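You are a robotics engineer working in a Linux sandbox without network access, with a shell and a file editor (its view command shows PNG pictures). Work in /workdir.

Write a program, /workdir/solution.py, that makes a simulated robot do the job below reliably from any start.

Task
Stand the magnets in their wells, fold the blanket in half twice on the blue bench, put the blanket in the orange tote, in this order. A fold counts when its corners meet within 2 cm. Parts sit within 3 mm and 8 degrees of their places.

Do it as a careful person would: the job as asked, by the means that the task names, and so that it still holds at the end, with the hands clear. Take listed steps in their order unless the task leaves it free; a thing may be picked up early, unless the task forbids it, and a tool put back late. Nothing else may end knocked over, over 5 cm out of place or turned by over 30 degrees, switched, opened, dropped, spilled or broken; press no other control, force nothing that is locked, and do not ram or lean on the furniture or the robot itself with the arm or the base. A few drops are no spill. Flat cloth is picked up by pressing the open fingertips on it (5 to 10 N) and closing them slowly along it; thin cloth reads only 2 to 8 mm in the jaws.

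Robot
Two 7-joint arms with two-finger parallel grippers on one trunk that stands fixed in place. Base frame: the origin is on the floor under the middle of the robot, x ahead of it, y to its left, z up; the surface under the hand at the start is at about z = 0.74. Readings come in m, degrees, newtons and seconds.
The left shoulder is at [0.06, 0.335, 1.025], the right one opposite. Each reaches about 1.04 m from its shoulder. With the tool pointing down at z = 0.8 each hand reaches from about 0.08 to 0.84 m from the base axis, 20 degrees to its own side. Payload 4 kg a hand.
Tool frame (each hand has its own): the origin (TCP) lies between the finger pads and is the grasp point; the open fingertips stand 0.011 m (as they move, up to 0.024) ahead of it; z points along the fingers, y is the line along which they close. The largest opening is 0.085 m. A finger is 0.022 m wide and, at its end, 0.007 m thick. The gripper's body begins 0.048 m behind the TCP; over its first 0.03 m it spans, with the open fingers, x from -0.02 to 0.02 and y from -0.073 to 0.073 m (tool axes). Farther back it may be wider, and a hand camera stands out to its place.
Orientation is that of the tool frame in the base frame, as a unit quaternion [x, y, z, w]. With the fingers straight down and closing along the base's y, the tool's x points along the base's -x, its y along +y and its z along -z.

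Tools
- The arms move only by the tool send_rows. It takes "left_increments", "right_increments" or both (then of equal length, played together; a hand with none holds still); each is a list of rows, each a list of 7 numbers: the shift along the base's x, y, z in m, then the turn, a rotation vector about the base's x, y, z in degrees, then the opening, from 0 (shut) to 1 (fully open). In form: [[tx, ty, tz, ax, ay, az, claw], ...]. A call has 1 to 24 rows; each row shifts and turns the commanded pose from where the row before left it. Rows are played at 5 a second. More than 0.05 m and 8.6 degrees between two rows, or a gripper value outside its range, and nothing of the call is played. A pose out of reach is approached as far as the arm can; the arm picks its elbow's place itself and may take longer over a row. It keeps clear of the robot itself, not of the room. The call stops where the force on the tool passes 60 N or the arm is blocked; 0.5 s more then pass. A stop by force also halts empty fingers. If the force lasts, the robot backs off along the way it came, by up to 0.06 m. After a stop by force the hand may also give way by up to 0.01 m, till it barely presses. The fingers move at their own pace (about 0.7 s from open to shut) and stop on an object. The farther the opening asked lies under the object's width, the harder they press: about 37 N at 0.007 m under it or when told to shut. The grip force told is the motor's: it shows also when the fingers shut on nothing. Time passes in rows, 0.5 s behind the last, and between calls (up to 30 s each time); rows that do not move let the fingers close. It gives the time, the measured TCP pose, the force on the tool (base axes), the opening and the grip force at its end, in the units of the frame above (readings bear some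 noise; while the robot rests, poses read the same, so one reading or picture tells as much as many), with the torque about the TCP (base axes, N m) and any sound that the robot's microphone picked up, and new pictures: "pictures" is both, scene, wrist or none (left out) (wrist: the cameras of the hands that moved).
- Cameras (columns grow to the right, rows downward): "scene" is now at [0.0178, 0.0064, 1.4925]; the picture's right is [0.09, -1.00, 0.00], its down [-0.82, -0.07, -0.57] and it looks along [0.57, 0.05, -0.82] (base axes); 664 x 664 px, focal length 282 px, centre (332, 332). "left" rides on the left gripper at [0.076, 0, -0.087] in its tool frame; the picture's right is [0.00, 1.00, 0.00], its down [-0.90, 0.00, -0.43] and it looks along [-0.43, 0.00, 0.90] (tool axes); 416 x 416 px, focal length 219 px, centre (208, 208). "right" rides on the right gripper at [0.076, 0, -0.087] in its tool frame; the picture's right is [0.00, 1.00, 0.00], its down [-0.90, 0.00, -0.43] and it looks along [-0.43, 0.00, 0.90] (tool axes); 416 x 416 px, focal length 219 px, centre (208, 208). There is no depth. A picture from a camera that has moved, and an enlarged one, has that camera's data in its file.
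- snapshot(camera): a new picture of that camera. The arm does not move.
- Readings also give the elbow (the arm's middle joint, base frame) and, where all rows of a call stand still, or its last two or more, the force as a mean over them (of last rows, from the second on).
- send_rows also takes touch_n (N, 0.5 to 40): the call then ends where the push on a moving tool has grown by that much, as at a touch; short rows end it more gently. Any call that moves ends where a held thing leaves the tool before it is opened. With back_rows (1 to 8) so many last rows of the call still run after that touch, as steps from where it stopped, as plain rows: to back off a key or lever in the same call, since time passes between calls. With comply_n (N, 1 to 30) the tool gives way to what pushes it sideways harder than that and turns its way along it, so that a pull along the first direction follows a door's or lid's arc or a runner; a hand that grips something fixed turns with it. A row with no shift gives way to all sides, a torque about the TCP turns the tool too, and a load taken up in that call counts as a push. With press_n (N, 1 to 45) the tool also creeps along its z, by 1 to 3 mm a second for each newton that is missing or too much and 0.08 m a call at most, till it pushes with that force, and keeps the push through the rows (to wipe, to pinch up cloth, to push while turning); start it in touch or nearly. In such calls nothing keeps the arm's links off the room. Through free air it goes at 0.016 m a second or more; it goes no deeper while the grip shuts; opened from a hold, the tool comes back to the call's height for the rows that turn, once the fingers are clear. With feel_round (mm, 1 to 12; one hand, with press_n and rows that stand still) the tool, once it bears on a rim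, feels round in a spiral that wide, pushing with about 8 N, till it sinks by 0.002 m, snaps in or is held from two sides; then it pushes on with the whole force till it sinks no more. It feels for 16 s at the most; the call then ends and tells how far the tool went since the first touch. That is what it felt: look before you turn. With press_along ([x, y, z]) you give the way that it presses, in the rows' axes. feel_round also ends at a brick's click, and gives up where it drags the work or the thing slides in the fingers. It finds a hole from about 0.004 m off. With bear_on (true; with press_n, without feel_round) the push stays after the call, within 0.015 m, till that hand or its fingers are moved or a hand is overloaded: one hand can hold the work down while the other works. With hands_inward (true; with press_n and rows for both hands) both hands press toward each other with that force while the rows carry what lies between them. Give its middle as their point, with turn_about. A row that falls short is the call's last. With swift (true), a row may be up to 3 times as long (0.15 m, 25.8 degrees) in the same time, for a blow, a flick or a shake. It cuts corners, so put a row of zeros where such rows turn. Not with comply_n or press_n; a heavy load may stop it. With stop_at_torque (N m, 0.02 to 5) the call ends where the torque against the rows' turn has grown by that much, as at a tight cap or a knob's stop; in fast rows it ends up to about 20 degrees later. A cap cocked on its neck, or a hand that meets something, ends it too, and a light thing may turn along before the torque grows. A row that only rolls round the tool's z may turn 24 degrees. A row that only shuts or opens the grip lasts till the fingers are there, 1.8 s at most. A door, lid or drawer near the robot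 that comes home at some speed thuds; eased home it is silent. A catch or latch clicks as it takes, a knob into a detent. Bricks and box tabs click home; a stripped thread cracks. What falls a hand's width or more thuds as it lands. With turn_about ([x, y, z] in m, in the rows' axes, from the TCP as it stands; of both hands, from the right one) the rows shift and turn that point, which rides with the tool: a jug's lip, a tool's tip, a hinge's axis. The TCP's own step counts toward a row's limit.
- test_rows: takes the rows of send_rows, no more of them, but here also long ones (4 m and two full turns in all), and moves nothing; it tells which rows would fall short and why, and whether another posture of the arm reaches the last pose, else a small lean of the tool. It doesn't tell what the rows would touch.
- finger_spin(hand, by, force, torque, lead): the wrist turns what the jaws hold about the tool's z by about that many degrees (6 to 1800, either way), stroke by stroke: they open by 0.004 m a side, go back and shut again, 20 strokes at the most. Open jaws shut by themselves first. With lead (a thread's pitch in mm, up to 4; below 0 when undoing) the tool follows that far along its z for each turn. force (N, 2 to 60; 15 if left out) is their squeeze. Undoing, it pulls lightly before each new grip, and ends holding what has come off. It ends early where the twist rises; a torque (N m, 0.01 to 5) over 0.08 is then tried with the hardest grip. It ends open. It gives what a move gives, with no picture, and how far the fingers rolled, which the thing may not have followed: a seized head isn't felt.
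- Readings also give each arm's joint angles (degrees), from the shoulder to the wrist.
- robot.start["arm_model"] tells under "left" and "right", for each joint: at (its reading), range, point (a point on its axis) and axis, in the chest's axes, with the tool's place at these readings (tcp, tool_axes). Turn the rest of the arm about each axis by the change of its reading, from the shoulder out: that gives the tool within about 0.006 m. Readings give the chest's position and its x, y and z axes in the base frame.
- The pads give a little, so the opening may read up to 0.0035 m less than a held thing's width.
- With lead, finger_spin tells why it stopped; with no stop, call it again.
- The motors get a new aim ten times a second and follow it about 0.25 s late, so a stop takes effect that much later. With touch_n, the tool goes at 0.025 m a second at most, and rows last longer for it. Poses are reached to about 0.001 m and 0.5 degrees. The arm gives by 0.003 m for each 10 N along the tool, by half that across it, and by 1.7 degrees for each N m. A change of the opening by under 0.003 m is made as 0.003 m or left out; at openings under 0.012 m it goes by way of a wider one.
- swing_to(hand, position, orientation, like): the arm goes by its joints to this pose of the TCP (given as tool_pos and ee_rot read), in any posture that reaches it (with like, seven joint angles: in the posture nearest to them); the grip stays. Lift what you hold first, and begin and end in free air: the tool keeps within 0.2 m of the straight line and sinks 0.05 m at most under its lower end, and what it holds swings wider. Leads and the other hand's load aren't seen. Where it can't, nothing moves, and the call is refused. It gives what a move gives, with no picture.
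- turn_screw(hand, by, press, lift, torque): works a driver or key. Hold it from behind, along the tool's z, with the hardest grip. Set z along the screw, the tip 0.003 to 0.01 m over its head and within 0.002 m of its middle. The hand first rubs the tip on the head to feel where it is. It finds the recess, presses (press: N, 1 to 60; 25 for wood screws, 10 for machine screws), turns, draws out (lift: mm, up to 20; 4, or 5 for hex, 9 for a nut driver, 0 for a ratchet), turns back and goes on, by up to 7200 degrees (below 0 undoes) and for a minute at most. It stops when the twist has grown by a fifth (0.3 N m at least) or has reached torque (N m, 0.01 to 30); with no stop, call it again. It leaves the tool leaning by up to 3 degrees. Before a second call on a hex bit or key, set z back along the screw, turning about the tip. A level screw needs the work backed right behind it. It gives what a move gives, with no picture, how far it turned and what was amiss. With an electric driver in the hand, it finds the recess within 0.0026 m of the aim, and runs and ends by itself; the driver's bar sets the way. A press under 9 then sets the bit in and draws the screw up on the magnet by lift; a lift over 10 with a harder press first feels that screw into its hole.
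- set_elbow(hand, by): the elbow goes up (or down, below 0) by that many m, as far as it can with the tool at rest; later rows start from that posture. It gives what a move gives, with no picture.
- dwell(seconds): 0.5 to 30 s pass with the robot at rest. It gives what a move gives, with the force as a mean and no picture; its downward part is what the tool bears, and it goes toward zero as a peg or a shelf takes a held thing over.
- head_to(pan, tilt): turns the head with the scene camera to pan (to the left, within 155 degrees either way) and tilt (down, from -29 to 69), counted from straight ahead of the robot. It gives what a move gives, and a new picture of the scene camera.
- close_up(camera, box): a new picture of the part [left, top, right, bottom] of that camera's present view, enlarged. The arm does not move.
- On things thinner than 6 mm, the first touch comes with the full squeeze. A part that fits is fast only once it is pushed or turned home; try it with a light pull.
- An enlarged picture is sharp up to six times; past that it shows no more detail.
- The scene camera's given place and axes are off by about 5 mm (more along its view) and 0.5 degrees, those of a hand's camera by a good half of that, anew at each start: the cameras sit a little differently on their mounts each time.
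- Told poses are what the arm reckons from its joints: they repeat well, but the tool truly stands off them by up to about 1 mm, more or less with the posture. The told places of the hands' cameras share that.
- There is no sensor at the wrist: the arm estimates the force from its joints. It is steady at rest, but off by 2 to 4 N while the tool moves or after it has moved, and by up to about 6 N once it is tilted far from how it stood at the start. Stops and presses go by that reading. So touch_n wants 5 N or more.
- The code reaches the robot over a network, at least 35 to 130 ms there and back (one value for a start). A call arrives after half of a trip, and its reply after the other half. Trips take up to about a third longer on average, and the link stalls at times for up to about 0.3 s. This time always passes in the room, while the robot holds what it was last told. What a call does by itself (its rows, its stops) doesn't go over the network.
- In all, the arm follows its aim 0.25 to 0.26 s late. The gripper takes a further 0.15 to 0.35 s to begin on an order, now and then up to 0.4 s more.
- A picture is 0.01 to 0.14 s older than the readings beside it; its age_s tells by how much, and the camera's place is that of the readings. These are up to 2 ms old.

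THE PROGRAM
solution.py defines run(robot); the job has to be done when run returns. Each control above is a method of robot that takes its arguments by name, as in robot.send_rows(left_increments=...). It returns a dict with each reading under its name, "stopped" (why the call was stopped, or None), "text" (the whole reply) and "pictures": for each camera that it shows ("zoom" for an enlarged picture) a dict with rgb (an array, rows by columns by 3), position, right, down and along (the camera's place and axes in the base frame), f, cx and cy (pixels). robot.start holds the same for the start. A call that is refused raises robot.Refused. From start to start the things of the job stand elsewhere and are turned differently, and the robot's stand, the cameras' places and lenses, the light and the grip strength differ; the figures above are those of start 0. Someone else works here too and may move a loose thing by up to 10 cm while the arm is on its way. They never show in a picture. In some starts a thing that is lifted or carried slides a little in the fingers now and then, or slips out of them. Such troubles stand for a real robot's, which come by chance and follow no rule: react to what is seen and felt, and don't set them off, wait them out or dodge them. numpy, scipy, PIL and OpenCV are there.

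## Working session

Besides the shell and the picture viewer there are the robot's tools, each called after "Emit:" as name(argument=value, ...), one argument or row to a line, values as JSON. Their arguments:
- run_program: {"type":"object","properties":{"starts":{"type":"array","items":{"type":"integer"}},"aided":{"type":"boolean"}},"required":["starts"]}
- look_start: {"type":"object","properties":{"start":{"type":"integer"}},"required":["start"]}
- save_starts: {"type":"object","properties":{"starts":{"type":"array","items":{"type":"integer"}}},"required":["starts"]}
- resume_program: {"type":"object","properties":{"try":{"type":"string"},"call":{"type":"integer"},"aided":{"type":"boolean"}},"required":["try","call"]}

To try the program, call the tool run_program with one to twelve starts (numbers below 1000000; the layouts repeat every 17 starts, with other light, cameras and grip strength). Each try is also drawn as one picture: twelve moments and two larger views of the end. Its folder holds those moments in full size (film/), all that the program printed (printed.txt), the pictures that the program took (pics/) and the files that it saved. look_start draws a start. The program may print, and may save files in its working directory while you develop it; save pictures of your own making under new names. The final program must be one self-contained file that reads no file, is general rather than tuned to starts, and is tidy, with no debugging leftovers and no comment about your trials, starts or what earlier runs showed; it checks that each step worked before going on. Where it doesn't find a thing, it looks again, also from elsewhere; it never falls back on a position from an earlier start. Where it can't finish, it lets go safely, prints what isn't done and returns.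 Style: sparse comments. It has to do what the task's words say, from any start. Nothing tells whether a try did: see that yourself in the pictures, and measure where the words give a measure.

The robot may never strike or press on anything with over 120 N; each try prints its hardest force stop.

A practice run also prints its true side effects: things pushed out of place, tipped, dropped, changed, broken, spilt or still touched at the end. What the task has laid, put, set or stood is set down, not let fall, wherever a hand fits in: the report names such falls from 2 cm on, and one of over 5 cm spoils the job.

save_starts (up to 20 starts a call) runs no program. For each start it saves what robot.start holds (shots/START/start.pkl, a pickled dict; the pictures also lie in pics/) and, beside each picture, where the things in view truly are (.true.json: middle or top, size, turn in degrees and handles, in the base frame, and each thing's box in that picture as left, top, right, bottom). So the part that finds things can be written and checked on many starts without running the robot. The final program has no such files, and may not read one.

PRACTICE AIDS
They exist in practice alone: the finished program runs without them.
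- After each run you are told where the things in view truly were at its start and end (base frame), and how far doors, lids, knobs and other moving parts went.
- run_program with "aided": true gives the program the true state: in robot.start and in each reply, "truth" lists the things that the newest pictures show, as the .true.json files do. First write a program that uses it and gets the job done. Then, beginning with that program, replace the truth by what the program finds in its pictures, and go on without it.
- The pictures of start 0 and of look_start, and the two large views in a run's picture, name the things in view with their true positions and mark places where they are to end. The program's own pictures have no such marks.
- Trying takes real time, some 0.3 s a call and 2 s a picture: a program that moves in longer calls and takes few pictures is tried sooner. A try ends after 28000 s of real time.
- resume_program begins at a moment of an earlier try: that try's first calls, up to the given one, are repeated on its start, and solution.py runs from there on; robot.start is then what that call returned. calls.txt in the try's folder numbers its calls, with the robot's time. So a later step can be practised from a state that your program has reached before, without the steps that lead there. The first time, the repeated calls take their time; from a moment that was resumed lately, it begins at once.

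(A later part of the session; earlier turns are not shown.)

```bash
cd /workdir && sed -n 1,420p dev/cloth.py
```

```text
# ---------------------------------------------------------------- the blanket

SHORT, LONG = 0.35, 0.47
DIAGONAL = math.hypot(SHORT, LONG)
HANG_Z, CATCH_Z, CATCH_TILT = 1.52, 0.985, 95
JAWS, INSET = 0.058, 0.024
GATHER, HEM, BITE = 0.03, 0.016, 0.04
LEAN = 30


class Frame:
    """A place and a way on the bench top; several at once if they are arrays."""

    def __init__(self, origin, az):
        self.origin, self.az = origin, np.asarray(az, float)
        self.ahead, self.left = way(az), way(az + 90)

    def __call__(self, ahead, left=0.0, up=0.0):
        return self.origin + ahead * self.ahead + left * self.left + up * UP

    def shifted(self, ahead, up=0.0):
        return Frame(self(ahead, 0, up), self.az)

    def __getitem__(self, index):
        return Frame(self.origin[index], self.az[index])


def trail(far, hang):
    """Stations (ahead, up) that draw hanging cloth out flat, hem first, with the hem ending at far."""
    return [(far + 0.07, hang + 0.025), (far - 0.07, hang - 0.055), (far - hang + 0.035, 0.04), (far - hang, 0.012)]


def line(left, right):
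    return Frame((left + right) / 2, heading(left - right) - 90)


def crease(corners, trust):
    """The line that best mirrors each side's two corners onto each other, and the width across."""
    left, right = (corners[h].mean(0) for h in HANDS)
    f = line(left, right)

    def misfit(x):
        g = Frame(f(x[0]), f.az + x[1])
        return [trust[h] * e for h, (a, b) in corners.items() for e in ((a + b - 2 * g.origin) @ g.ahead, (a - b) @ g.left)]

    shift, turn = optimize.least_squares(misfit, [0, 0], x_scale=[0.001, 0.2], gtol=1e-14).x
    return Frame(f(shift), f.az + turn), norm(left - right)


class Outline:
    """The blanket as one picture shows it, laid onto the bench top."""
    CELL = 0.0015

    def __init__(self, view, bench, centre, radius=0.45, z=TOP + 0.002):
        ticks = np.arange(-radius, radius, self.CELL)
        cells = at(centre, z) + np.stack([*np.meshgrid(ticks, ticks), np.zeros((len(ticks),) * 2)], -1)
        warm = (view.r - view.b) / (view.r + view.b)
        mask = (view.sample(warm, cells, -1) > 0.06) & (view.sample(view.g / view.r, cells) > 0.68)
        mask &= (view.sample(view.r, cells) > 35) & (bench.room(cells) > -0.03)
        mask = cv2.morphologyEx(mask.astype(np.uint8), cv2.MORPH_OPEN, np.ones((3, 3), np.uint8))
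        rings = cv2.findContours(mask, cv2.RETR_EXTERNAL, cv2.CHAIN_APPROX_NONE)[0]
        ring = max(rings, key=cv2.contourArea, default=None)
        if ring is None or cv2.contourArea(ring) * self.CELL ** 2 < 0.001:
            raise Setback('the blanket is not in view')
        self.mask = cv2.drawContours(np.zeros_like(mask), [ring], -1, 1, -1) > 0
        self.inside = cells[self.mask]
        self.rim = cells[ring[:, 0, 1], ring[:, 0, 0]]
        self.view = view
        self.area = self.mask.sum() * self.CELL ** 2
        self.centre = self.inside.mean(0)

    def lobe(self, point, radius=0.04):
        """The share of a disc round a rim point that is cloth, and the way into the cloth."""
        near = self.inside[norm(self.inside - point) < radius]
        return len(near) * self.CELL ** 2 / (math.pi * radius ** 2), unit(near.mean(0) - point)

    def corner(self, toward):
        """The corner that stands out most that way, the way into it, and whether it lies flat and square."""
        index = (self.rim @ toward).argmax()
        tip = self.rim[index]
        ring = np.roll(self.rim, -index, 0)
        lines = []
        for side in (ring[4:36], ring[-4:-36:-1]):
            mean = side.mean(0)
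            along = np.linalg.svd(side - mean)[2][0]
            lines.append((mean, along * np.sign(along @ (mean - tip))))
        (p, a), (q, b) = lines
        if abs(a @ b) < 0.35 and self.view.shows(tip):
            meet = p + a * np.linalg.lstsq(np.c_[a, -b], q - p, rcond=None)[0][0]
            if norm(meet - tip) < 0.008:
                return meet, unit(a + b), True
        return tip, self.lobe(tip)[1], False


class Blanket:
    def __init__(self, arms, bench):
        self.arms, self.bench = arms, bench
        self.plan_hanging()
        self.plan_flaps()
        self.plan_stage()

    # Where to work

    def frames(self, footprint, az=None, swing=45):
        """Frames in which the points (ahead, left, margin) lie on free bench."""
        spots = self.bench.spots
        turns = (heading(self.bench.ahead) if az is None else az) + np.arange(-swing, swing + 1, 7.5)
        every = Frame(np.repeat(spots, len(turns), 0), np.tile(turns, len(spots)))
        lack = np.max([margin - self.bench.room(every(a, s)) for a, s, margin in footprint], 0)
        fitting = np.flatnonzero(lack <= max(np.sort(lack)[10], 0))
        near = norm(every.origin[fitting, :2]) < norm(every.origin[fitting, :2]).min() + 0.2
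        fitting = np.random.default_rng(0).permutation(fitting[near])
        return every[fitting[:500]]

    def plan_hanging(self):
        """A place over the free bench where either hand can hold the blanket up for the other."""
        spots = self.bench.spots[self.bench.room(self.bench.spots) > 0.13][::3]
        total = 2 * np.maximum(0.2 - self.bench.room(spots), 0)
        holds, takes = {}, {}
        turns = heading(self.bench.ahead) + np.arange(-67.5, 68, 7.5)
        for h in HANDS:
            holds[h], cost = easiest(h, at(spots, HANG_Z), tilt=70, tilts=(50, 120), swing=60)
            q = pose(at(spots, CATCH_Z)[:, None], turns, CATCH_TILT)
            _, y, z = axes(q)
            effort = np.max([strain(h, moved(q, d)) for d in (0.05 * z, -0.17 * z + 0.06 * y, -0.17 * z - 0.06 * y)], 0)
            effort += (wrap(turns - outward(h, spots)[:, None] + SIDE[h] * 20) / 150) ** 2
            takes[h] = turns[effort.argmin(1)]
            total += cost + effort.min(1)
        best = total.argmin()
        self.axis = spots[best]
        self.hold_pose = {h: holds[h][best] for h in HANDS}
        self.take_heading = {h: takes[h][best] for h in HANDS}

    def plan_flaps(self):
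        """Where to lay the blanket when it hangs from its diagonal, and which hand then keeps its corner."""
        f = self.frames([(a, s * w, m) for s in (1, -1) for a, w, m in ((0, 0.27, 0.02), (0.24, 0.12, 0.06))])
        cost = sum(easiest(h, f(a, SIDE[h] * 0.27, up), tilts=tilts)[1] for h in HANDS
                   for a, up, tilts in ((0.3, 0.25, (20, 70)), (0, 0.06, (0, 40))))
        picking = np.array([easiest(OTHER[h], f(0.22, SIDE[h] * 0.08))[1] for h in HANDS])
        best = (cost + 2 * picking.min(0)).argmin()
        self.flaps, self.keeper = f[best], HANDS[picking[:, best].argmin()]

    def plan_stage(self):
        """Where to lay the blanket out for the first time, with its free hem toward the robot."""
        f = self.frames([(a, s * (SHORT / 2 + 0.02), 0.015) for s in (1, -1) for a in (0, LONG - 0.04)])
        stations = ((-0.06, 0.47, (0, 90), 30), (LONG - 0.04, 0.03, (0, 50), 30), (0, 0, (10, 40), 0))
        cost = sum(easiest(h, f(a, SIDE[h] * 0.135, up), f.az, tilts=tilts, swing=swing)[1] for h in HANDS
                   for a, up, tilts, swing in stations)
        self.stage = f[cost.argmin()]
        print('stage', cost.min())

    def hazard(self, poses):
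        """A cost for hands that come near each other or the things on the bench."""
        low = sum(np.maximum(0.01 - self.bench.headroom(balls(h, poses[h])[..., 1:9, :], RADII[1:9]), 0) for h in HANDS)
        return (np.maximum(0.06 - clearance(poses), 0) / 0.04) ** 2 + (low / 0.01) ** 2

    def astride(self, f, width):
        """The best poses for pinching the two ends of a crease, and their cost."""
        turns, leans = np.repeat([-90, 90], 7), np.tile(np.arange(-20, 41, 10), 2)
        q = {h: pose(f(0, SIDE[h] * (width / 2 - INSET))[..., None, :], f.az[..., None] + turns, leans) for h in HANDS}
        pairs = {'left': q['left'][..., :, None, :], 'right': q['right'][..., None, :, :]}
        cost = sum(strain(h, p) + ((p[..., 4] - 10) / 80) ** 2 for h, p in pairs.items()) + self.hazard(pairs)
        cost = cost.reshape(f.az.shape + (-1,))
        best = dict(zip(HANDS, np.divmod(cost.argmin(-1), len(turns))))
        return {h: np.take_along_axis(q[h], best[h][..., None, None], -2)[..., 0, :] for h in HANDS}, cost.min(-1)

    def track(self, start, grips, f, sign, length):
        """The poses that lift the held line and lay the hanging length down in the frames f, and their cost."""
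        width = norm(grips['left'][:3] - grips['right'][:3])
        by_hem = length > LONG / 2
        hang = length - (HEM if by_hem else GATHER)
        stations = [f.shifted(sign * a, up) for a, up in trail(length / 2, hang)]
        lift = [Frame(at(start.origin + s * (stations[0].origin - start.origin), TOP + r * (hang + 0.045)),
                      start.az + s * (f.az - start.az)) for s, r in ((0.15, 0.5), (0.5, 1), (0.9, 1))]
        track, total = [], 0
        for g in lift + stations:
            up = g.origin[..., 2].max() - TOP
            leeway = 15 * min(int(up / 0.03), 4)
            poses = {}
            for h, q in grips.items():
                lean = LEAN * sign * math.sin(math.radians(q[3] - start.az))
                freedom = {'swing': min(leeway, 45), 'roll': min(leeway, 15)} if by_hem else {'bank': lean, 'roll': min(leeway, 30)}
                poses[h], cost = easiest(h, g(0, SIDE[h] * width / 2), q[3] + g.az - start.az, q[4] + 60 * up * by_hem,
                                         (-20, 40 + 100 * up), **freedom)
                total = total + cost
            total = total + self.hazard(poses)
            track.append(poses)
        return track, total

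    def plan_laying(self, start, grips, length, width, outlook):
        """Where to lay the hanging piece down, and which way its hem trails."""
        f = self.frames([(a * length / 2, s * width / 2, 0.025) for s in (1, -1) for a in (1, -1)], start.az, 60)
        common = outlook(f) + norm(f.origin - start.origin) + abs(f.az - start.az) / 300
        signs = (1,) if length > LONG / 2 else (1, -1)
        cost = []
        for sign in signs:
            room = np.min([self.bench.room(f(sign * (length / 2 + 0.05), s * width / 2)) for s in (1, -1)], 0)
            cost.append(common + self.track(start, grips, f, sign, length)[1] + 200 * np.maximum(0.01 - room, 0))
        side, best = np.unravel_index(np.argmin(cost), np.shape(cost))
        print('laying', np.min(cost), f[best].origin, f[best].az, signs[side])
        return f[best], signs[side]

    def across(self, f):
        """The cost of pinching the second crease, with the left hand at one end or the other."""
        return np.array([self.astride(Frame(f.origin, f.az + turn), LONG / 2)[1] for turn in (90, -90)])

    # Single moves

    def rest_pose(self, hand):
        p = SHOULDER[hand] + 0.5 * way(outward(hand, self.bench.middle) + SIDE[hand] * 40)
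        return pose(at(p, 1.06), outward(hand, p), 25)

    def check_hold(self, *hands):
        if not all(self.arms.holds(h) for h in hands or HANDS):
            raise Setback('the blanket slipped out')

    def eye(self, hand, centre, height, az=None):
        """A pose from which the hand's camera looks down on a point."""
        az = outward(hand, centre) if az is None else az
        return easiest(hand, at(centre, TOP + height) - 0.03 * way(az), az, tilts=(0, 70))[0]

    def survey(self, hand, centre, height=0.33, radius=0.45):
        """The outline from above."""
        self.arms.claw[hand] = 1.0
        here = self.arms.pose(hand)
        view = self.arms.view_from(hand, moved(here, max(0.88 - here[2], 0) * UP), self.eye(hand, centre, height))
        return Outline(view, self.bench, centre, radius)

    def pinch(self, poses, opening=JAWS, outer=None):
        """Presses the open fingertips on the cloth and shuts them along it, to end in the given poses.

        Where a way out of the cloth is given, only the finger on that side travels."""
        arms = self.arms
        travel = {h: opening / 2 * outer[h] if outer else np.zeros(3) for h in poses}
        for h in poses:
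            arms.claw[h] = opening / STROKE
        low = 0.01 - 0.012 * (opening / STROKE) ** 2
        arms.glide({h: [moved(q, travel[h] + up * UP) for up in (0.05, low)] for h, q in poses.items()})
        share = np.r_[1, 1, 1, 1, np.linspace(0.9, 0, 10), 0]
        creep = np.r_[0, 0, 0, 0, 0, np.full(10, -0.1)]
        arms.play({h: np.c_[creep[:, None] * travel[h], np.zeros((len(share), 3)), share * opening / STROKE]
                   for h in poses}, press_n=8, press_along=[0, 0, -1])
        for h in poses:
            arms.claw[h] = 0
        arms.play({h: [[0, 0, 0.012, 0, 0, 0, 0]] * 2 + [[0] * 7] for h in poses})
        return all(arms.holds(h) for h in poses)

    def carry(self, frame, width, stations, facing=None, **options):
        """Moves both hands side by side through stations (ahead, up, tilt) of a frame."""
        ways = {h: [easiest(h, frame(a, SIDE[h] * width / 2, up), facing, tilt, (0, 45 + min(200 * up, 55)),
                            0 if facing is None else 30)[0] for a, up, tilt in stations] for h in HANDS}
        reply = self.arms.glide(ways, **options)
        self.check_hold()
        return reply

    def span(self):
        return norm(self.arms.tip('left') - self.arms.tip('right'))

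    def stretch(self, most):
        """Draws the hands apart until the cloth is taut; gives the span."""
        arms = self.arms
        line = arms.tip('left') - arms.tip('right')
        more = max(most - norm(line), 0.004) / 2 * unit(line)
        arms.glide({h: [moved(arms.pose(h), SIDE[h] * more)] for h in HANDS}, step=0.01, ease=False, touch_n=7)
        self.check_hold()
        return self.span()

    # From the heap to a short edge

    def take_any(self):
        """Pinches the heap at its most pointed end."""
        centre = self.bench.middle
        hand = min(HANDS, key=lambda h: easiest(h, centre)[1])
        for attempt in range(4):
            outline = self.survey(hand, centre)
            centre = outline.centre
            rim = outline.rim[::8]
            lobes = [outline.lobe(p) for p in rim]
            inward = np.array([d for _, d in lobes])
            q, cost = easiest(hand, at(rim + (0.03 + 0.012 * attempt) * inward, TOP), swing=30)
            cost = cost + 3 * np.array([s for s, _ in lobes]) - 2 * norm(rim - centre) + (self.bench.room(q) < 0.04)
            if self.pinch({hand: q[cost.argmin()]}, JAWS + 0.008 * attempt):
                return hand
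        raise Setback('could not pick up the blanket')

    def hoist(self, hand):
        arms = self.arms
        q = arms.pose(hand)
        arms.go(hand, moved(q, max(0.95 - q[2], 0) * UP), self.hold_pose[hand])
        self.check_hold(hand)

    def hanging_mask(self, view):
        labels, _ = ndimage.label(view.yellow())
        x = view.pixel(at(self.axis, view.place[2] + 0.1))[0]
        strip = labels[:6, max(int(x) - 110, 0):int(x) + 110]
        counts = np.bincount(strip.ravel(), minlength=2)[1:]
        return ndimage.binary_dilation(np.isin(labels, 1 + np.flatnonzero(counts > 12)))

    def level_with_eye(self, taker):
        """Lowers the blanket until its end is level with the free hand's camera."""
        arms, holder = self.arms, OTHER[taker]
        for _ in range(5):
            view = arms.look(taker)
            rows, columns = np.nonzero(self.hanging_mask(view))
            rise = 0.14
            if len(rows) > 50:
                rays = view.ray(np.c_[columns, rows])
                rise = (rays[:, 2] / norm(rays[:, :2])).min() * norm((self.axis - view.place)[:2])
            if abs(rise) < 0.012:
                return view
            arms.go(holder, moved(arms.pose(holder), -rise * UP), rest=2)
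            self.check_hold(holder)
        raise Setback('the hanging blanket is not in view')

    def lowest_end(self, taker):
        """The lowest end of the hanging blanket, carved out of two views from the side."""
        arms = self.arms
        front = pose(at(self.axis, CATCH_Z), self.take_heading[taker], CATCH_TILT)
        _, y, z = axes(front)
        first, second = (moved(front, -0.17 * z + SIDE[taker] * s * y) for s in (-0.06, 0.06))
        if norm(arms.tip(taker) - first[:3]) < 0.2:
            arms.go(taker, first)
        else:
            arms.swing(taker, first)
        views = [self.level_with_eye(taker), arms.view_from(taker, second)]
        ticks = np.arange(-0.13, 0.131, 0.004)
        levels = views[0].place[2] + np.arange(-0.03, 0.06, 0.003)
        cells = at(self.axis, 0) + np.stack(np.meshgrid(ticks, ticks, levels), -1).reshape(-1, 3)
        for view in views:
            cells = cells[view.sample(self.hanging_mask(view), cells) > 0.5]
        if len(cells) < 30:
            raise Setback('the hanging blanket is not in view')
        low = np.sort(cells[:, 2])[2]
        end = cells[cells[:, 2] < low + 0.005].mean(0)
        for rise in (0.01, 0.02):
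            layer = cells[(abs(cells[:, 2] - low - rise) < 0.004) & (norm((cells - end)[:, :2]) < 0.03)]
            end = layer.mean(0) if len(layer) else end
        return at(end, low)

    def catch_lowest(self, taker):
        """Takes the lowest end with the free hand; gives the length that hung."""
        arms = self.arms
        for attempt in range(3):
            end = self.lowest_end(taker)
            print('end', end)
            q = pose(end + (0.022 + 0.008 * attempt) * UP, self.take_heading[taker], CATCH_TILT)
            z = axes(q)[2]
            arms.go(taker, moved(q, -0.08 * z), moved(q, (0.025 + 0.012 * attempt) * z), step=0.03)
            arms.grip([taker], 0)
            if arms.holds(taker):
                return arms.tip(OTHER[taker])[2] - end[2]
            arms.grip([taker], STROKE)
            arms.go(taker, moved(q, -0.12 * z))
        raise Setback('could not catch the hanging end')

    def level(self, taker, width):
        """Brings the two held ends to the same height, side by side."""
        arms, holder = self.arms, OTHER[taker]
        f = Frame(self.axis, heading(self.bench.ahead) + np.arange(-45.0, 46, 15))
        cost = sum(easiest(h, f(0, SIDE[h] * width / 2, 0.5), None, 55, (0, 90))[1] for h in HANDS)
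        f = Frame(self.axis, f.az[(cost + ((f.az - self.flaps.az) / 100) ** 2).argmin()])
        near = {h: easiest(h, f(0, SIDE[h] * min(width / 2, 0.14), 0.5), None, 55, (0, 90))[0] for h in HANDS}
        arms.go(holder, near[holder])
        arms.swing(taker, near[taker])
        if not arms.at_ease(holder):
            arms.swing(holder, near[holder])
        self.carry(f, width, [(0, 0.5, 55)])

    def leave_to(self, holder):
        """The other hand lets go and gets out of the way."""
        arms, hand = self.arms, OTHER[holder]
        arms.grip([hand], STROKE)
        q = arms.pose(hand)
        arms.go(hand, moved(q, -0.05 * axes(q)[2]), moved(q, -0.05 * axes(q)[2] + 0.08 * way(q[3] + SIDE[hand] * 90)))

    def hold_diagonal(self, holder):
        """Hand over hand, by the lowest end, until two opposite corners are held."""
        for _ in range(5):
            taker = OTHER[holder]
            self.hoist(holder)
            length = self.catch_lowest(taker)
            print('length', length)
            self.level(taker, length - 0.02 if length > DIAGONAL - 0.15 else min(length - 0.06, 0.34))
            if length > DIAGONAL - 0.15 and self.stretch(DIAGONAL + 0.02) > DIAGONAL - 0.075:
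                print('span', self.span())
                return
            self.leave_to(taker)
            holder = taker
        raise Setback('found no two opposite corners')

    def take_flap(self):
        """Lays the two free corners on the bench and changes one hand over to the one next to the other hand."""
        arms, f, keeper = self.arms, self.flaps, self.keeper
        picker = OTHER[keeper]
        self.carry(f, self.span() - 0.01, [(0.3, 0.27, 45), (0.27, 0.21, 40), (0.15, 0.15, 30), (0, 0.05, 25)],
                   step=0.035)
        arms.grip([picker], STROKE)
        q = arms.pose(picker)
        arms.go(picker, moved(q, 0.12 * UP))
        if not arms.at_ease(picker):
            arms.swing(picker, self.rest_pose(picker))
        for _ in range(3):
            outline = self.survey(picker, f(0.16, SIDE[keeper] * 0.02), 0.25, 0.25)
            tip, inward, square = outline.corner(way(f.az + SIDE[keeper] * 25))
            print('flap', tip, inward, square, norm((tip - arms.tip(keeper))[:2]))
            if not square or norm((tip - arms.tip(keeper))[:2]) > SHORT + 0.01:
                break
            q = easiest(picker, at(tip + 0.024 * inward, TOP), heading(-inward), 15, swing=15)[0]
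            if self.pinch({picker: q}):
                return True
        return False

    def hold_short_edge(self, holder):
        arms = self.arms
        for _ in range(4):
            self.hold_diagonal(holder)
            holder = self.keeper
            if self.take_flap():
```

```bash
cd /workdir && sed -n 420,900p dev/cloth.py
```

```text
            if self.take_flap():
                arms.glide({h: [moved(arms.pose(h), 0.12 * UP)] for h in HANDS})
                self.carry(self.stage, SHORT - 0.12, [(0.1, 0.53, 55)])
                span = self.stretch(SHORT + 0.02)
                print('edge', span)
                if SHORT - 0.095 < span < SHORT:
                    return
                holder = OTHER[holder]
                self.leave_to(holder)
            else:
                arms.claw[OTHER[holder]] = 1.0
                arms.go(OTHER[holder], self.rest_pose(OTHER[holder]))
        raise Setback('could not get hold of a short edge')

    # Looking at the flat blanket

    def reach(self, goals):
        """Takes empty hands to their poses, by way of their rests if they are in each other's way."""
        arms = self.arms
        for h in HANDS:
            arms.claw[h] = 1.0
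        goals = {h: goals.get(h, self.rest_pose(h)) for h in HANDS}
        cramped = [h for h in HANDS if not arms.at_ease(h)]
        direct = arms.room(arms.route({h: [goals[h]] for h in HANDS}))
        if cramped or direct.min() < min(0.04, direct[0] - 0.005, direct[-1] - 0.005):
            for h in sorted(HANDS, key=lambda h: -arms.room(arms.route({h: [self.rest_pose(h)]})).min()):
                (arms.swing if h in cramped else arms.go)(h, self.rest_pose(h))
        pictures = arms.glide({h: [goals[h]] for h in HANDS}, pictures='wrist')['pictures']
        return {h: View(pictures[h]) if h in pictures else arms.look(h) for h in HANDS}

    def inspect(self, centre, height):
        """The outline from above, by the hand that gets there more easily."""
        hand = min(HANDS, key=lambda h: easiest(h, at(centre, TOP + height), tilts=(0, 70))[1])
        view = self.reach({hand: self.eye(hand, centre - 0.05 * way(outward(hand, centre)), height)})[hand]
        return Outline(view, self.bench, centre)

    def corners(self, outlines, f, ends=(1, -1)):
        """The corners on each hand's side, at the given ends of the piece, and whether all lie flat."""
        found = {h: [outlines[h].corner(way(f.az + SIDE[h] * (90 - 45 * e))) for e in ends] for h in HANDS}
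        print('corners', [(c[0][:2], c[2]) for h in HANDS for c in found[h]])
        return {h: at([c[0] for c in found[h]], TOP) for h in HANDS}, all(c[2] for h in HANDS for c in found[h])

    # Folding

    def lay_hem(self):
        """Draws the hanging blanket out on the bench, away from the robot, and lets go."""
        arms, f, width, hang = self.arms, self.stage, self.span() - 0.008, LONG - 0.035
        self.carry(f, width, [(-0.06, hang + 0.03, 40)], f.az, step=0.035, rest=2)
        self.carry(f, width, [(0.07, hang - 0.055, 40), (hang - 0.05, 0.07, 35), (hang - 0.005, 0.03, 35)], f.az, step=0.03)
        arms.grip(HANDS, JAWS)
        arms.glide({h: [moved(arms.pose(h), 0.03 * UP), moved(arms.pose(h), 0.12 * UP - 0.08 * f.ahead)] for h in HANDS})
        return f

    def pinch_hem(self, edge):
        """Takes the two near corners of a flat short edge."""
        for _ in range(3):
            spots = {h: edge(0, SIDE[h] * SHORT / 2) for h in HANDS}
            views = self.reach({h: self.eye(h, spots[h], 0.12, edge.az) for h in HANDS})
            corners, flat = self.corners({h: Outline(views[h], self.bench, spots[h], 0.14) for h in HANDS}, edge, [-1])
            edge = line(corners['left'][0], corners['right'][0])
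            grips = {h: easiest(h, corners[h][0] + HEM * edge.ahead - SIDE[h] * BITE * edge.left, edge.az, 20, (10, 40))[0]
                     for h in HANDS}
            if self.pinch(grips, outer={h: SIDE[h] * edge.left for h in HANDS}):
                return edge.shifted(HEM), grips
            self.arms.grip(HANDS, JAWS)
        raise Setback('could not pinch the corners')

    def lay(self, start, grips, length, width, outlook):
        """Lifts what the hands have pinched and draws it out flat at a good place; gives that place."""
        f, sign = self.plan_laying(start, grips, length, width, outlook)
        track = self.track(start, grips, f, sign, length)[0]
        for part, step in ((track[:4], 0.04), (track[4:], 0.03)):
            self.arms.glide({h: [p[h] for p in part] for h in HANDS}, step=step, rest=2)
            self.check_hold()
        return f, sign

    def smooth_off(self, f):
        """Opens the fingers along the bench, as they were shut, and strokes the corners outward."""
        arms, opening = self.arms, 0.04
        share = np.r_[0, 0, 0, np.linspace(0.3, 1, 6), np.ones(7)]
        rows = {}
        for h in HANDS:
            out = SIDE[h] * f.left
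            steps = np.diff(np.r_[0, share])[:, None] * opening / 2 * out
            steps[-6:-1] += 0.004 * (0.5 * out - f.ahead)
            rows[h] = np.c_[steps, np.zeros_like(steps), share * opening / STROKE]
            arms.claw[h] = opening / STROKE
        arms.play(rows, press_n=5, press_along=[0, 0, -1])
        arms.glide({h: [moved(arms.pose(h), 0.08 * UP)] for h in HANDS}, step=0.025)

    def draw_off(self, *hands):
        """Opens the fingers a little and draws them back along themselves."""
        arms = self.arms
        arms.grip(hands, 0.024)
        ways = {h: moved(arms.pose(h), -0.045 * axes(arms.pose(h))[2]) for h in hands}
        arms.glide({h: [q, moved(q, 0.04 * UP)] for h, q in ways.items()}, step=0.025)

    def spread(self):
        """From a held short edge to a blanket that lies flat."""
        edge, grips = self.pinch_hem(self.lay_hem())
        f, _ = self.lay(edge, grips, LONG, SHORT, lambda g: 2 * self.astride(g, SHORT)[1])
        self.smooth_off(f)
        return f

    def fold(self, f, corners, length, trust, outlook):
        """Lifts the piece by its crease, so that the halves hang together, and lays it down again."""
        f, width = crease(corners, trust)
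        hover = {h: moved(q, (0.6 * length - 0.1) * UP) for h, q in self.astride(f, width)[0].items()}
        views = self.reach(hover)
        corners, flat = self.corners({h: Outline(views[h], self.bench, f.origin) for h in HANDS}, f)
        f, width = crease(corners, trust)
        print('crease', f.origin, f.az, width)
        grips = self.astride(f, width)[0]
        if not self.pinch(grips, STROKE):
            raise Setback('could not pinch the crease')
        f, sign = self.lay(f, grips, length / 2, width, outlook)
        self.draw_off(*HANDS)
        return f, sign

    def measure(self, f, length, width):
        """The corners of the piece, which must lie flat and be of the given size."""
        outline = self.inspect(f.origin, 0.1 + 0.45 * max(length, width))
        corners, flat = self.corners({h: outline for h in HANDS}, f)
        print('size', [norm(corners[h][0] - corners[h][1]) for h in HANDS], norm(corners['left'] - corners['right']), outline.area / length / width)
        return corners

    def fold_twice(self, f):
        corners = self.measure(f, LONG, SHORT)
        f, sign = self.fold(f, corners, LONG, {h: 1 for h in HANDS}, lambda g: 2 * self.across(g).min(0))
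        turn = (90, -90)[self.across(f).argmin()]
        hinge = sign * turn // 90
        f = Frame(f.origin, f.az + turn)
        corners = self.measure(f, SHORT, LONG / 2)
        f, _ = self.fold(f, corners, SHORT, {h: 0.4 if SIDE[h] == hinge else 1 for h in HANDS},
                         lambda g: 2 * self.handle(g, hinge)[1])
        corners = self.measure(f, SHORT / 2, LONG / 2)
        return crease(corners, {h: 1 for h in HANDS})[0], hinge

    # Into the tote

    def handle(self, f, hinge):
        """The best pose of the right hand for pinching the packet's closed short side, and its cost."""
        spot = f(0, hinge * (LONG / 4 - 0.036))
        q, cost = zip(*(easiest('right', spot, f.az + turn, 10, (-20, 40)) for turn in (0, 180)))
        return np.where((cost[0] < cost[1])[..., None], *q), np.minimum(*cost)

    def put_away(self, f, hinge):
        arms, tote = self.arms, Frame(self.bench.origin + 0.0275 * self.bench.ahead, heading(self.bench.ahead))
        q = self.handle(f, hinge)[0]
        self.reach({'right': moved(q, 0.08 * UP)})
        if not self.pinch({'right': q}, outer={'right': hinge * f.left}):
            raise Setback('could not pinch the packet')
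        hang = LONG / 2 - 0.036
        tracks = [[easiest('right', tote(a, 0, up + 0.006), tote.az + turn, 10, (-20, 30), 0, LEAN * turn / 90, 15 * min(int(up / 0.03), 2))
                   for a, up in trail(LONG / 4, hang)] for turn in (90, -90)]
        track = [p for p, _ in min(tracks, key=lambda t: sum(c for _, c in t))]
        lifted = easiest('right', at(f.origin, TOP + hang + 0.09), q[3], q[4], (-20, 60), roll=45)[0]
        arms.go('right', lifted, moved(track[0], 0.06 * UP), step=0.035, rest=3, pictures='scene')
        arms.go('right', *track, step=0.03, pictures='both')
        self.draw_off('right')
        self.reach({'right': self.eye('right', tote.origin, 0.2)})
```

```bash
cd /workdir && cat dev/bench_truth.py dev/dbg.py dev/t1.py dev/t7.py dev/t8.py dev/chk_plan.py dev/lg.sh dev/sum.sh
```

```text
class Bench:
    def __init__(self, tote):
        self.ahead = way(tote['yaw'] + 90.0); self.left = np.cross(UP, self.ahead); self.origin = at(tote['centre'], TOP)
        self.middle = self.origin + 0.42 * self.left
        u, v = np.meshgrid(np.arange(-0.2, 0.42, 0.015), np.arange(0.13, 0.7, 0.015))
        self.spots = self.origin + u.reshape(-1, 1) * self.ahead + v.reshape(-1, 1) * self.left

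    def room(self, p):
        u, v = (p[..., :3] - self.origin) @ self.ahead, (p[..., :3] - self.origin) @ self.left
        return np.minimum.reduce([u + 0.21, 0.42 - u, v - 0.118, 0.71 - v])

    def headroom(self, centres, radii):
        v = (centres - self.origin) @ self.left
        floor = TOP + np.where(v - radii < 0.118, 0.036, 0) + np.where(v + radii > 0.71, 0.13, 0)
        return (centres[..., 2] - radii - floor).min(-1)


import time as _time, traceback as _tb, builtins as _bi, json as _json
np.set_printoptions(precision=3, suppress=True, linewidth=220)
_LOG = open('log.txt', 'w', buffering=1)
def print(*a):
    _LOG.write('## ' + ' '.join(map(str, a)) + '\n')

class Spy:
    def __init__(s, robot):
        s.r = robot; s.start = robot.start; s.Refused = robot.Refused; s.n = 0; s.truth = {}; s.note(robot.start); s.t0 = _time.time(); s.last = None
    def note(s, r):
        for t in r.get('truth') or []: s.truth[t['name']] = t
    def corners(s): return np.array(s.truth['blanket']['own_corners'])
    def __getattr__(s, name):
        def f(**k):
            r = getattr(s.r, name)(**k); s.n += 1; s.note(r)
            who = '<'.join(x.name for x in _tb.extract_stack()[::-1] if x.name not in ('f', 'call', 'play', 'glide', 'go', '<module>', 'run', '<listcomp>', '<dictcomp>'))
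            who = '<'.join(who.split('<')[:3])
            line = f'[{s.n}] {name} {who} t={r.get("time")} real={_time.time()-s.t0:.0f} {"+".join(r.get("pictures") or {})}'
            if 'time' in r:
                for h in HANDS:
                    if h + '_increments' in k or k.get('hand') == h:
                        tip = np.array(r[h + '_tool_pos']) + Rotation.from_quat(r[h + '_ee_rot']).apply([0, 0, TIP])
                        line += f' | {h[0]} {tip} F{r[h+"_ft_force"]} gap {r[h+"_finger_gap"]} g{r[h+"_grasp_force"]} q{np.round(r[h+"_joint angles"]).astype(int)}'
            _LOG.write(line + '\n')
            for l in r['text'].split('\n'):
                if not l.startswith(('left_', 'right_', 'time', 'chest', 'head pan', 'left joints', 'right joints', 'taken', 'stops so far')): _LOG.write('     > ' + l[:200] + '\n')
            if 'blanket' in s.truth and s.truth['blanket']['own_corners'] != s.last:
                s.last = s.truth['blanket']['own_corners']
                _LOG.write(f'     c {s.last} open {s.truth["blanket"]["lies_open"]} top {s.truth["blanket"]["top_z"]}\n')
            return r
        return f

def run(robot):
    robot = Spy(robot)
    try:
        arms = Arms(robot)
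        bench = Bench(robot.truth['tote'])
        t=_time.time()
        b = Blanket(arms, bench)
        print('plan', _time.time()-t, b.axis, b.take_heading, b.flaps.origin, b.flaps.az, b.keeper, b.crease.origin, b.crease.az)
        for h in HANDS: arms.swing(h, b.rest_pose(h))
        b.hold_short_edge()
        arms.look('scene')
        b.lay_out()
    except Exception:
        print(_tb.format_exc())
        arms.look('scene')

def run(robot):
    robot = Spy(robot)
    try:
        arms = Arms(robot)
        arms.look('scene')
        bench = Bench(dict(centre=[0.52,-0.265,0.756], yaw=-90))
        b = Blanket.__new__(Blanket); b.arms, b.bench = arms, bench
        O = dict(opening=0.085, inset=0.024, mode='edge', shift=0.0, release='sweep', second=True)
        O.update(KKK); print(O)
        global INSET, LEAN
        INSET = O['inset']; LEAN = 0
        mm = lambda x: np.round(1000 * np.array(x)).astype(int).tolist()
        def pairs(P, g, mirrored):
            c = robot.corners()
            if mirrored: return [mm([(c[i] + c[j] - 2 * g.origin) @ g.ahead, (c[i] - c[j]) @ g.left]) for i, j in P]
            return [mm([(c[i] - c[j]) @ g.ahead, (c[i] - c[j]) @ g.left, c[i][2] - TOP, c[j][2] - TOP]) for i, j in P]
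        def fold(f, width, length, P):
            grips = b.astride(f, width)[0]
            b.reach({h: moved(q, 0.06 * UP) for h, q in grips.items()})
            print('BEFORE', pairs(P, f, True))
            b.pinch(grips, O['opening'])
            arms.look('left'); arms.look('right')
            print('PINCH (ahead half longer, lateral)', pairs(P, line(arms.tip('left'), arms.tip('right')), True), [arms.gap(h) for h in HANDS])
            w = norm(grips['left'][:3] - grips['right'][:3]); hang = length / 2 - O['opening'] * 0.42
            def poses(g):
                return {h: easiest(h, g(0, SIDE[h] * w / 2), q[3] + g.az - f.az, q[4], (-20, 40), roll=15 * int(g.origin[2] > 0.82))[0] for h, q in grips.items()}
            e = Frame(np.array([0.31, 0.085, TOP]), 0.0)
            if O['mode'] == 'edge':
                st = [e.shifted(-0.04, hang + 0.04), e.shifted(-0.04, 0.04), e.shifted(0.02, 0.03), e.shifted(hang + 0.03, 0.015)]
            else:
                st = [e.shifted(a, up) for a, up in ((-0.03, hang + 0.03), (0.08, hang - 0.025), (hang + 0.04, 0.04), (hang + 0.1, 0.015))]
            lift = [Frame(at(f.origin + s * (st[0].origin - f.origin), TOP + r * (hang + 0.04)), f.az + s * (0 - f.az)) for s, r in ((0.05, 0.5), (0.2, 1), (0.6, 1))]
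            arms.glide({h: [poses(g)[h] for g in lift + st[:1]] for h in HANDS}, step=0.04, rest=3)
            print('HANG', pairs(P, e, False))
            arms.glide({h: [poses(g)[h] for g in st[1:]] for h in HANDS}, step=0.025)
            print('LAID (ahead half minus other)', pairs(P, e, False), [arms.gap(h) for h in HANDS])
            arms.grip(HANDS, 0.026)
            arms.glide({h: [moved(arms.pose(h), d) for d in (0.008 * UP, 0.008 * UP + 0.035 * e.ahead, 0.08 * UP + 0.04 * e.ahead)] for h in HANDS}, step=0.02)
            print('FREE', pairs(P, e, False), robot.truth['blanket']['top_z'])
            return e.shifted(hang + 0.06 - length / 4)
        c = at(robot.corners(), TOP)
        f, width = crease({'left': c[[2, 1]], 'right': c[[3, 0]]}, {h: 1 for h in HANDS})
        g = fold(f.shifted(O['shift']), width, LONG, [(2, 1), (3, 0)])
        outline = b.inspect(g.origin, 0.26)
        if O['second']:
            f = Frame(g.origin, -90.0)
            cs, _ = b.corners({h: outline for h in HANDS}, f)
            c = at(robot.corners(), TOP)
            cs['right'] = np.array([c[[0, 3]].mean(0), c[[1, 2]].mean(0)])
            f, width = crease(cs, {'left': 0.4, 'right': 1})
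            g = fold(f, width, SHORT, [(3, 2), (0, 1)])
            b.inspect(g.origin, 0.2)
            c = robot.corners(); print('WORST', mm(max(norm(p - q) for p in c for q in c)))
    except Exception:
        print(_tb.format_exc())
        arms.look('scene')

def run(robot):
    robot = Spy(robot)
    try:
        arms = Arms(robot)
        arms.look('scene')
        bench = Bench(dict(centre=[0.52,-0.265,0.756], yaw=-90))
        b = Blanket.__new__(Blanket); b.arms, b.bench = arms, bench
        O = dict(opening=0.065, inset=0.028, aim=0.0, tilts=(0, 25))
        O.update(KKK); print(O)
        mm = lambda x: np.round(1000 * np.array(x)).astype(int).tolist()
        P = [(3, 2), (0, 1)]
        def pairs(g, mirrored):
            c = robot.corners()
            if mirrored: return [mm([(c[i] + c[j] - 2 * g.origin) @ g.ahead, (c[i] - c[j]) @ g.left]) for i, j in P]
            return [mm([c[j][2] - c[i][2], (c[i] - c[j]) @ g.left, (c[i] - c[j]) @ g.ahead]) for i, j in P]
        f = line(np.array([0.557, 0.088, TOP]), np.array([0.373, 0.082, TOP])).shifted(O['aim'])
        grips = {h: pose(f(0, SIDE[h] * (0.116 - O['inset'])), f.az + 90, t) for h, t in zip(HANDS, O['tilts'])}
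        print('clear', clearance(grips))
        print('BEFORE', pairs(f, True))
        b.pinch(grips, O['opening'])
        arms.look('right')
        print('PINCH (ahead half longer, lateral)', pairs(line(arms.tip('left'), arms.tip('right')), True), [arms.gap(h) for h in HANDS])
        arms.glide({h: [moved(arms.pose(h), 0.17 * UP)] for h in HANDS}, rest=4)
        print('HANG', pairs(line(arms.tip('left'), arms.tip('right')), False), [arms.gap(h) for h in HANDS])
    except Exception:
        print(_tb.format_exc())
import sys, json, time, pickle
src=''.join(open('/workdir/dev/'+f).read() for f in ('core.py','bench_truth.py','cloth.py'))
exec(src)
np.set_printoptions(precision=2,suppress=True,linewidth=200)
def show(tr):
    for h in HANDS: print('      ',h[0],' '.join('%.2f(%d,%d,%d)'%(norm(joints(h,p[h])[0]-SHOULDER[h]),wrap(p[h][3]-outward(h,joints(h,p[h])[0])),p[h][4],p[h][5]) for p in tr))
    print('       clr',np.array([clearance(p) for p in tr]))
for s in map(int,sys.argv[1:] or [0,2,3,4,5,1,7,9,14,15]):
    T={t['name']:t for t in (lambda d: d if isinstance(d,list) else d['things'])(json.load(open(f'/workdir/shots/{s}/pics/000_scene.true.json')))}
    bench=Bench(T['tote']); t=time.time()
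    print('=====',s)
    b=Blanket(None,bench)
    uv=lambda p: np.array([(p-bench.origin)@bench.ahead,(p-bench.origin)@bench.left])
    H=heading(bench.ahead)
    e=b.stage.shifted(HEM)
    gr={h: easiest(h, e(0,SIDE[h]*(SHORT/2-BITE)), e.az, 20, (10, 40))[0] for h in HANDS}
    f,sign=b.plan_laying(e,gr,LONG,SHORT,lambda g: 2 * b.astride(g, SHORT)[1])
    print('  stage',uv(b.stage.origin),b.stage.az-H,'sheet',uv(f.origin),f.az-H); show([gr]+b.track(e,gr,f,sign,LONG)[0])
    gr=b.astride(f,SHORT)[0]
    g,sign=b.plan_laying(f,gr,LONG/2,SHORT,lambda f: 2*b.across(f).min(0))
    print('  fold1',uv(g.origin),g.az-H,sign, b.across(g)); show([gr]+b.track(f,gr,g,sign,LONG/2)[0])
    turn=(90,-90)[b.across(g).argmin()]; hinge=sign*turn//90
    k=Frame(g.origin,g.az+turn)
    gr=b.astride(k,LONG/2)[0]
    g2,sign=b.plan_laying(k,gr,SHORT/2,LONG/2,lambda f: 2*b.handle(f,hinge)[1])
    print('  fold2',k.az-H,uv(g2.origin),g2.az-H,sign,'%.1fs'%(time.time()-t), b.handle(g2,hinge)); show([gr]+b.track(k,gr,g2,sign,SHORT/2)[0])
#!/bin/sh
sed -e 's/send_rows //; s/<_run_code//; s/<_run_module_as_main//; s/real=[0-9]*//; s/ q\[[^]]*\]//g; s/np.float64//g; s/array//g; s/F\[[^]]*\] //g' runs/$1*/log.txt | cut -c1-${2:-170}
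#!/bin/sh
# usage: sum.sh run-prefix
for d in runs/$1_start*; do echo "== $d"; grep -E '^## |Setback|Error|out of reach' $d/log.txt | grep -v -E '^## (Trace|plan)|raise ' | cut -c1-${2:-200}; done
```

```bash
cd /workdir && ls runs && cat dev/t4.py && sed -n 1,60p dev/t6.py && grep -n "def " dev/cloth_old.py | tail -15 && ls runs/027_start1 runs/027_start1/pics
```

```text
002_start4
003_start0
004_start0
004_start2
004_start4
004_start9
005_start0
005_start1
005_start13
005_start9
006_start0
006_start1
006_start13
006_start15
006_start2
006_start4
006_start7
006_start9
007_start0
007_start1
007_start13
007_start2
007_start7
007_start9
008_start1
009_start1
010_start1
011_start1
012_start0
013_start1
014_start1
015_start1
016_start1
017_start1
018_start1
019_start1
020_start1
021_start1
022_start1
023_start1
024_start1
025_start1
026_start1
027_start1
028_start1
029_start1
030_start1
031_start1
032_start1

def trial(b, arms, robot, opening, press, lift, tilts, n=10, inset=0.024):
    c = robot.corners()
    farc = c[np.argsort(-c[:, 0])[:2]]; farc = farc[np.argsort(-farc[:, 1])]
    e = Frame(at(farc.mean(0), TOP), heading(farc[0] - farc[1]) - 90)
    f = Frame(e(-LONG / 2), e.az)
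    q = {h: pose(f(0, SIDE[h] * (0.177 - inset)), f.az - SIDE[h] * 90, t) for h, t in zip(HANDS, tilts)}
    for h in HANDS: arms.claw[h] = opening / STROKE
    arms.glide({h: [moved(q[h], 0.04 * UP), moved(q[h], 0.004 * UP)] for h in HANDS})
    arms.play({h: [[0, 0, 0, 0, 0, 0, opening / STROKE]] * 2 for h in HANDS}, press_n=press, press_along=[0, 0, -1])
    c0 = robot.corners(); t0 = arms.now['time']
    share = np.r_[np.linspace(1, 0, n + 1)[1:], 0]
    arms.play({h: [[0, 0, lift, 0, 0, 0, s * opening / STROKE] for s in share] for h in HANDS}, press_n=press, press_along=[0, 0, -1])
    c1 = robot.corners(); t1 = arms.now['time']
    for h in HANDS: arms.claw[h] = 0
    arms.play({h: [[0, 0, 0.012, 0, 0, 0, 0]] * 2 + [[0] * 7] for h in HANDS})
    d = (c1 - c0) @ f.ahead
    print('TRIAL', opening, press, lift, tilts, n, 'left', np.round([-d[1], d[2]], 3), 'right', np.round([-d[0], d[3]], 3), 'gaps', [arms.gap(h) for h in HANDS], 'dt', round(t1 - t0, 1))
    arms.glide({h: [moved(q[h], 0.012 * UP)] for h in HANDS})
    arms.grip(HANDS, 0.085)
    # smooth: press the shut fingers on either side and drag outward
    arms.glide({h: [moved(q[h], 0.05 * UP)] for h in HANDS})

def run(robot):
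    robot = Spy(robot)
    try:
        arms = Arms(robot)
        arms.look('scene')
        bench = Bench(dict(centre=[0.52,-0.265,0.756], yaw=-90))
        b = Blanket(arms, bench)
        arms.claw = {h: 0 for h in HANDS}
        b.sheet = f = Frame(np.array([0.63, 0.11, TOP]), 0.0)
        b.carry(f, b.span() - 0.008, SPREAD[:3] + [(-0.17, 0.05, 25), (-0.21, 0.015, 25)], step=0.035)
        arms.grip(HANDS, JAWS)
        arms.glide({h: [moved(arms.pose(h), 0.025 * UP), moved(arms.pose(h), 0.12 * UP + 0.14 * f.ahead)] for h in HANDS})
        arms.swing('right', pose(f(0, -0.15, 0.12), 90, 20))
        arms.go('left', pose(f(0, 0.15, 0.12), -90, 20))
        trial(b, arms, robot, 0.085, 8, 0, (0, 25))
        trial(b, arms, robot, 0.085, 8, 0.001, (0, 25))
        trial(b, arms, robot, 0.085, 4, 0, (0, 25))
        trial(b, arms, robot, 0.085, 8, 0, (25, 0), n=4)
        trial(b, arms, robot, 0.085, 12, 0, (25, 0))
        arms.look('scene')
    except Exception:
        print(_tb.format_exc())
        arms.look('scene')

def run(robot):
    robot = Spy(robot)
    try:
        arms = Arms(robot)
        arms.look('scene')
        bench = Bench(dict(centre=[0.52,-0.265,0.756], yaw=-90))
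        b = Blanket.__new__(Blanket); b.arms, b.bench = arms, bench
        def cs():
            c = at(robot.corners(), TOP); return {'left': c[[2, 1]], 'right': c[[3, 0]]}
        for opening, force, n in KKK:
            c0 = cs()
            f, width = crease(c0, {h: 1 for h in HANDS})
            grips = b.astride(f, width)[0]
            t0 = arms.now['time']
            for h in HANDS: arms.claw[h] = opening / STROKE
            low = 0.011 - 0.012 * (opening / STROKE) ** 2
            arms.glide({h: [moved(q, up * UP) for up in (0.03, low + 0.003)] for h, q in grips.items()}, rest=2)
            tq = lambda: [np.round([arms.now[h + '_ft_force'][2], np.array(arms.now[h + '_ft_torque']) @ f.left], 2) for h in HANDS]
            before = tq()
            arms.play({h: [[0] * 6 + [opening / STROKE]] * 6 for h in HANDS}, press_n=force, press_along=[0, 0, -1], bear_on=True)
            pressed = tq()
            share = np.r_[np.linspace(1, 0, n + 1)[1:], 0]
            arms.play({h: np.c_[np.zeros((len(share), 6)), share * opening / STROKE] for h in HANDS}, press_n=force, press_along=[0, 0, -1])
            for h in HANDS: arms.claw[h] = 0
            c1 = cs()
            move = {h: np.round(1000 * (c1[h] - c0[h]) @ f.ahead * [-1, 1]) for h in HANDS}
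            arms.play({h: [[0, 0, 0.015, 0, 0, 0, 0]] * 3 + [[0] * 7] for h in HANDS})
            gaps = [arms.gap(h) for h in HANDS]
            c2 = cs(); g = line(arms.tip('left'), arms.tip('right'))
            mis = {h: np.round(1000 * np.array([(c2[h].sum(0) - 2 * g.origin) @ g.ahead, (c2[h][0] - c2[h][1]) @ g.left])) for h in HANDS}
            print('PINCH', opening, force, n, 'free', before, 'pressed', pressed, 'gather(far,near)', move, 'gaps', gaps, 'mis', mis, 'dt', arms.now['time'] - t0)
            arms.play({h: [[0, 0, -0.014, 0, 0, 0, 0]] * 3 for h in HANDS})
            share = np.r_[0, 0, np.linspace(0.25, 1, 6), 1, 1] * min(opening + 0.02, STROKE) / STROKE
            arms.play({h: np.c_[np.zeros((len(share), 6)), share] for h in HANDS}, press_n=6, press_along=[0, 0, -1])
            for h in HANDS: arms.claw[h] = share[-1]
            arms.glide({h: [moved(arms.pose(h), 0.03 * UP)] for h in HANDS})
            c = cs(); print('  after', np.round([norm(c[h][0] - c[h][1]) for h in HANDS], 3), robot.truth['blanket']['top_z'])
    except Exception:
        print(_tb.format_exc())
    arms.look('scene')
215:    def hanging_mask(self, view):
222:    def level_with_eye(self, taker):
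238:    def lowest_end(self, taker):
263:    def catch_lowest(self, taker):
279:    def level(self, taker, width):
292:    def leave_to(self, holder):
299:    def hold_diagonal(self, holder):
314:    def take_flap(self):
336:    def hold_short_edge(self, holder):
357:    def far_corners(self, pictures):
366:    def spread(self, width, hang):
378:    def lay_out(self):
391:    def edge(self, corners):
395:    def edge_poses(self, edge, width, up=0.0, ahead=0.0):
399:    def fold_first(self, corners):
runs/027_start1:
calls.txt
film
film.png
log.txt
pics
printed.txt
solution.py

runs/027_start1/pics:
124_left.json
124_left.png
124_right.json
124_right.png
125_scene.json
125_scene.png
126_left.json
126_left.png
126_right.json
126_right.png
130_left.json
130_left.png
131_right.json
131_right.png
140_left.json
140_left.png
140_right.json
140_right.png
143_left.json
143_left.png
143_right.json
143_right.png
148_left.json
148_left.png
149_right.json
149_right.png
151_scene.json
151_scene.png
```

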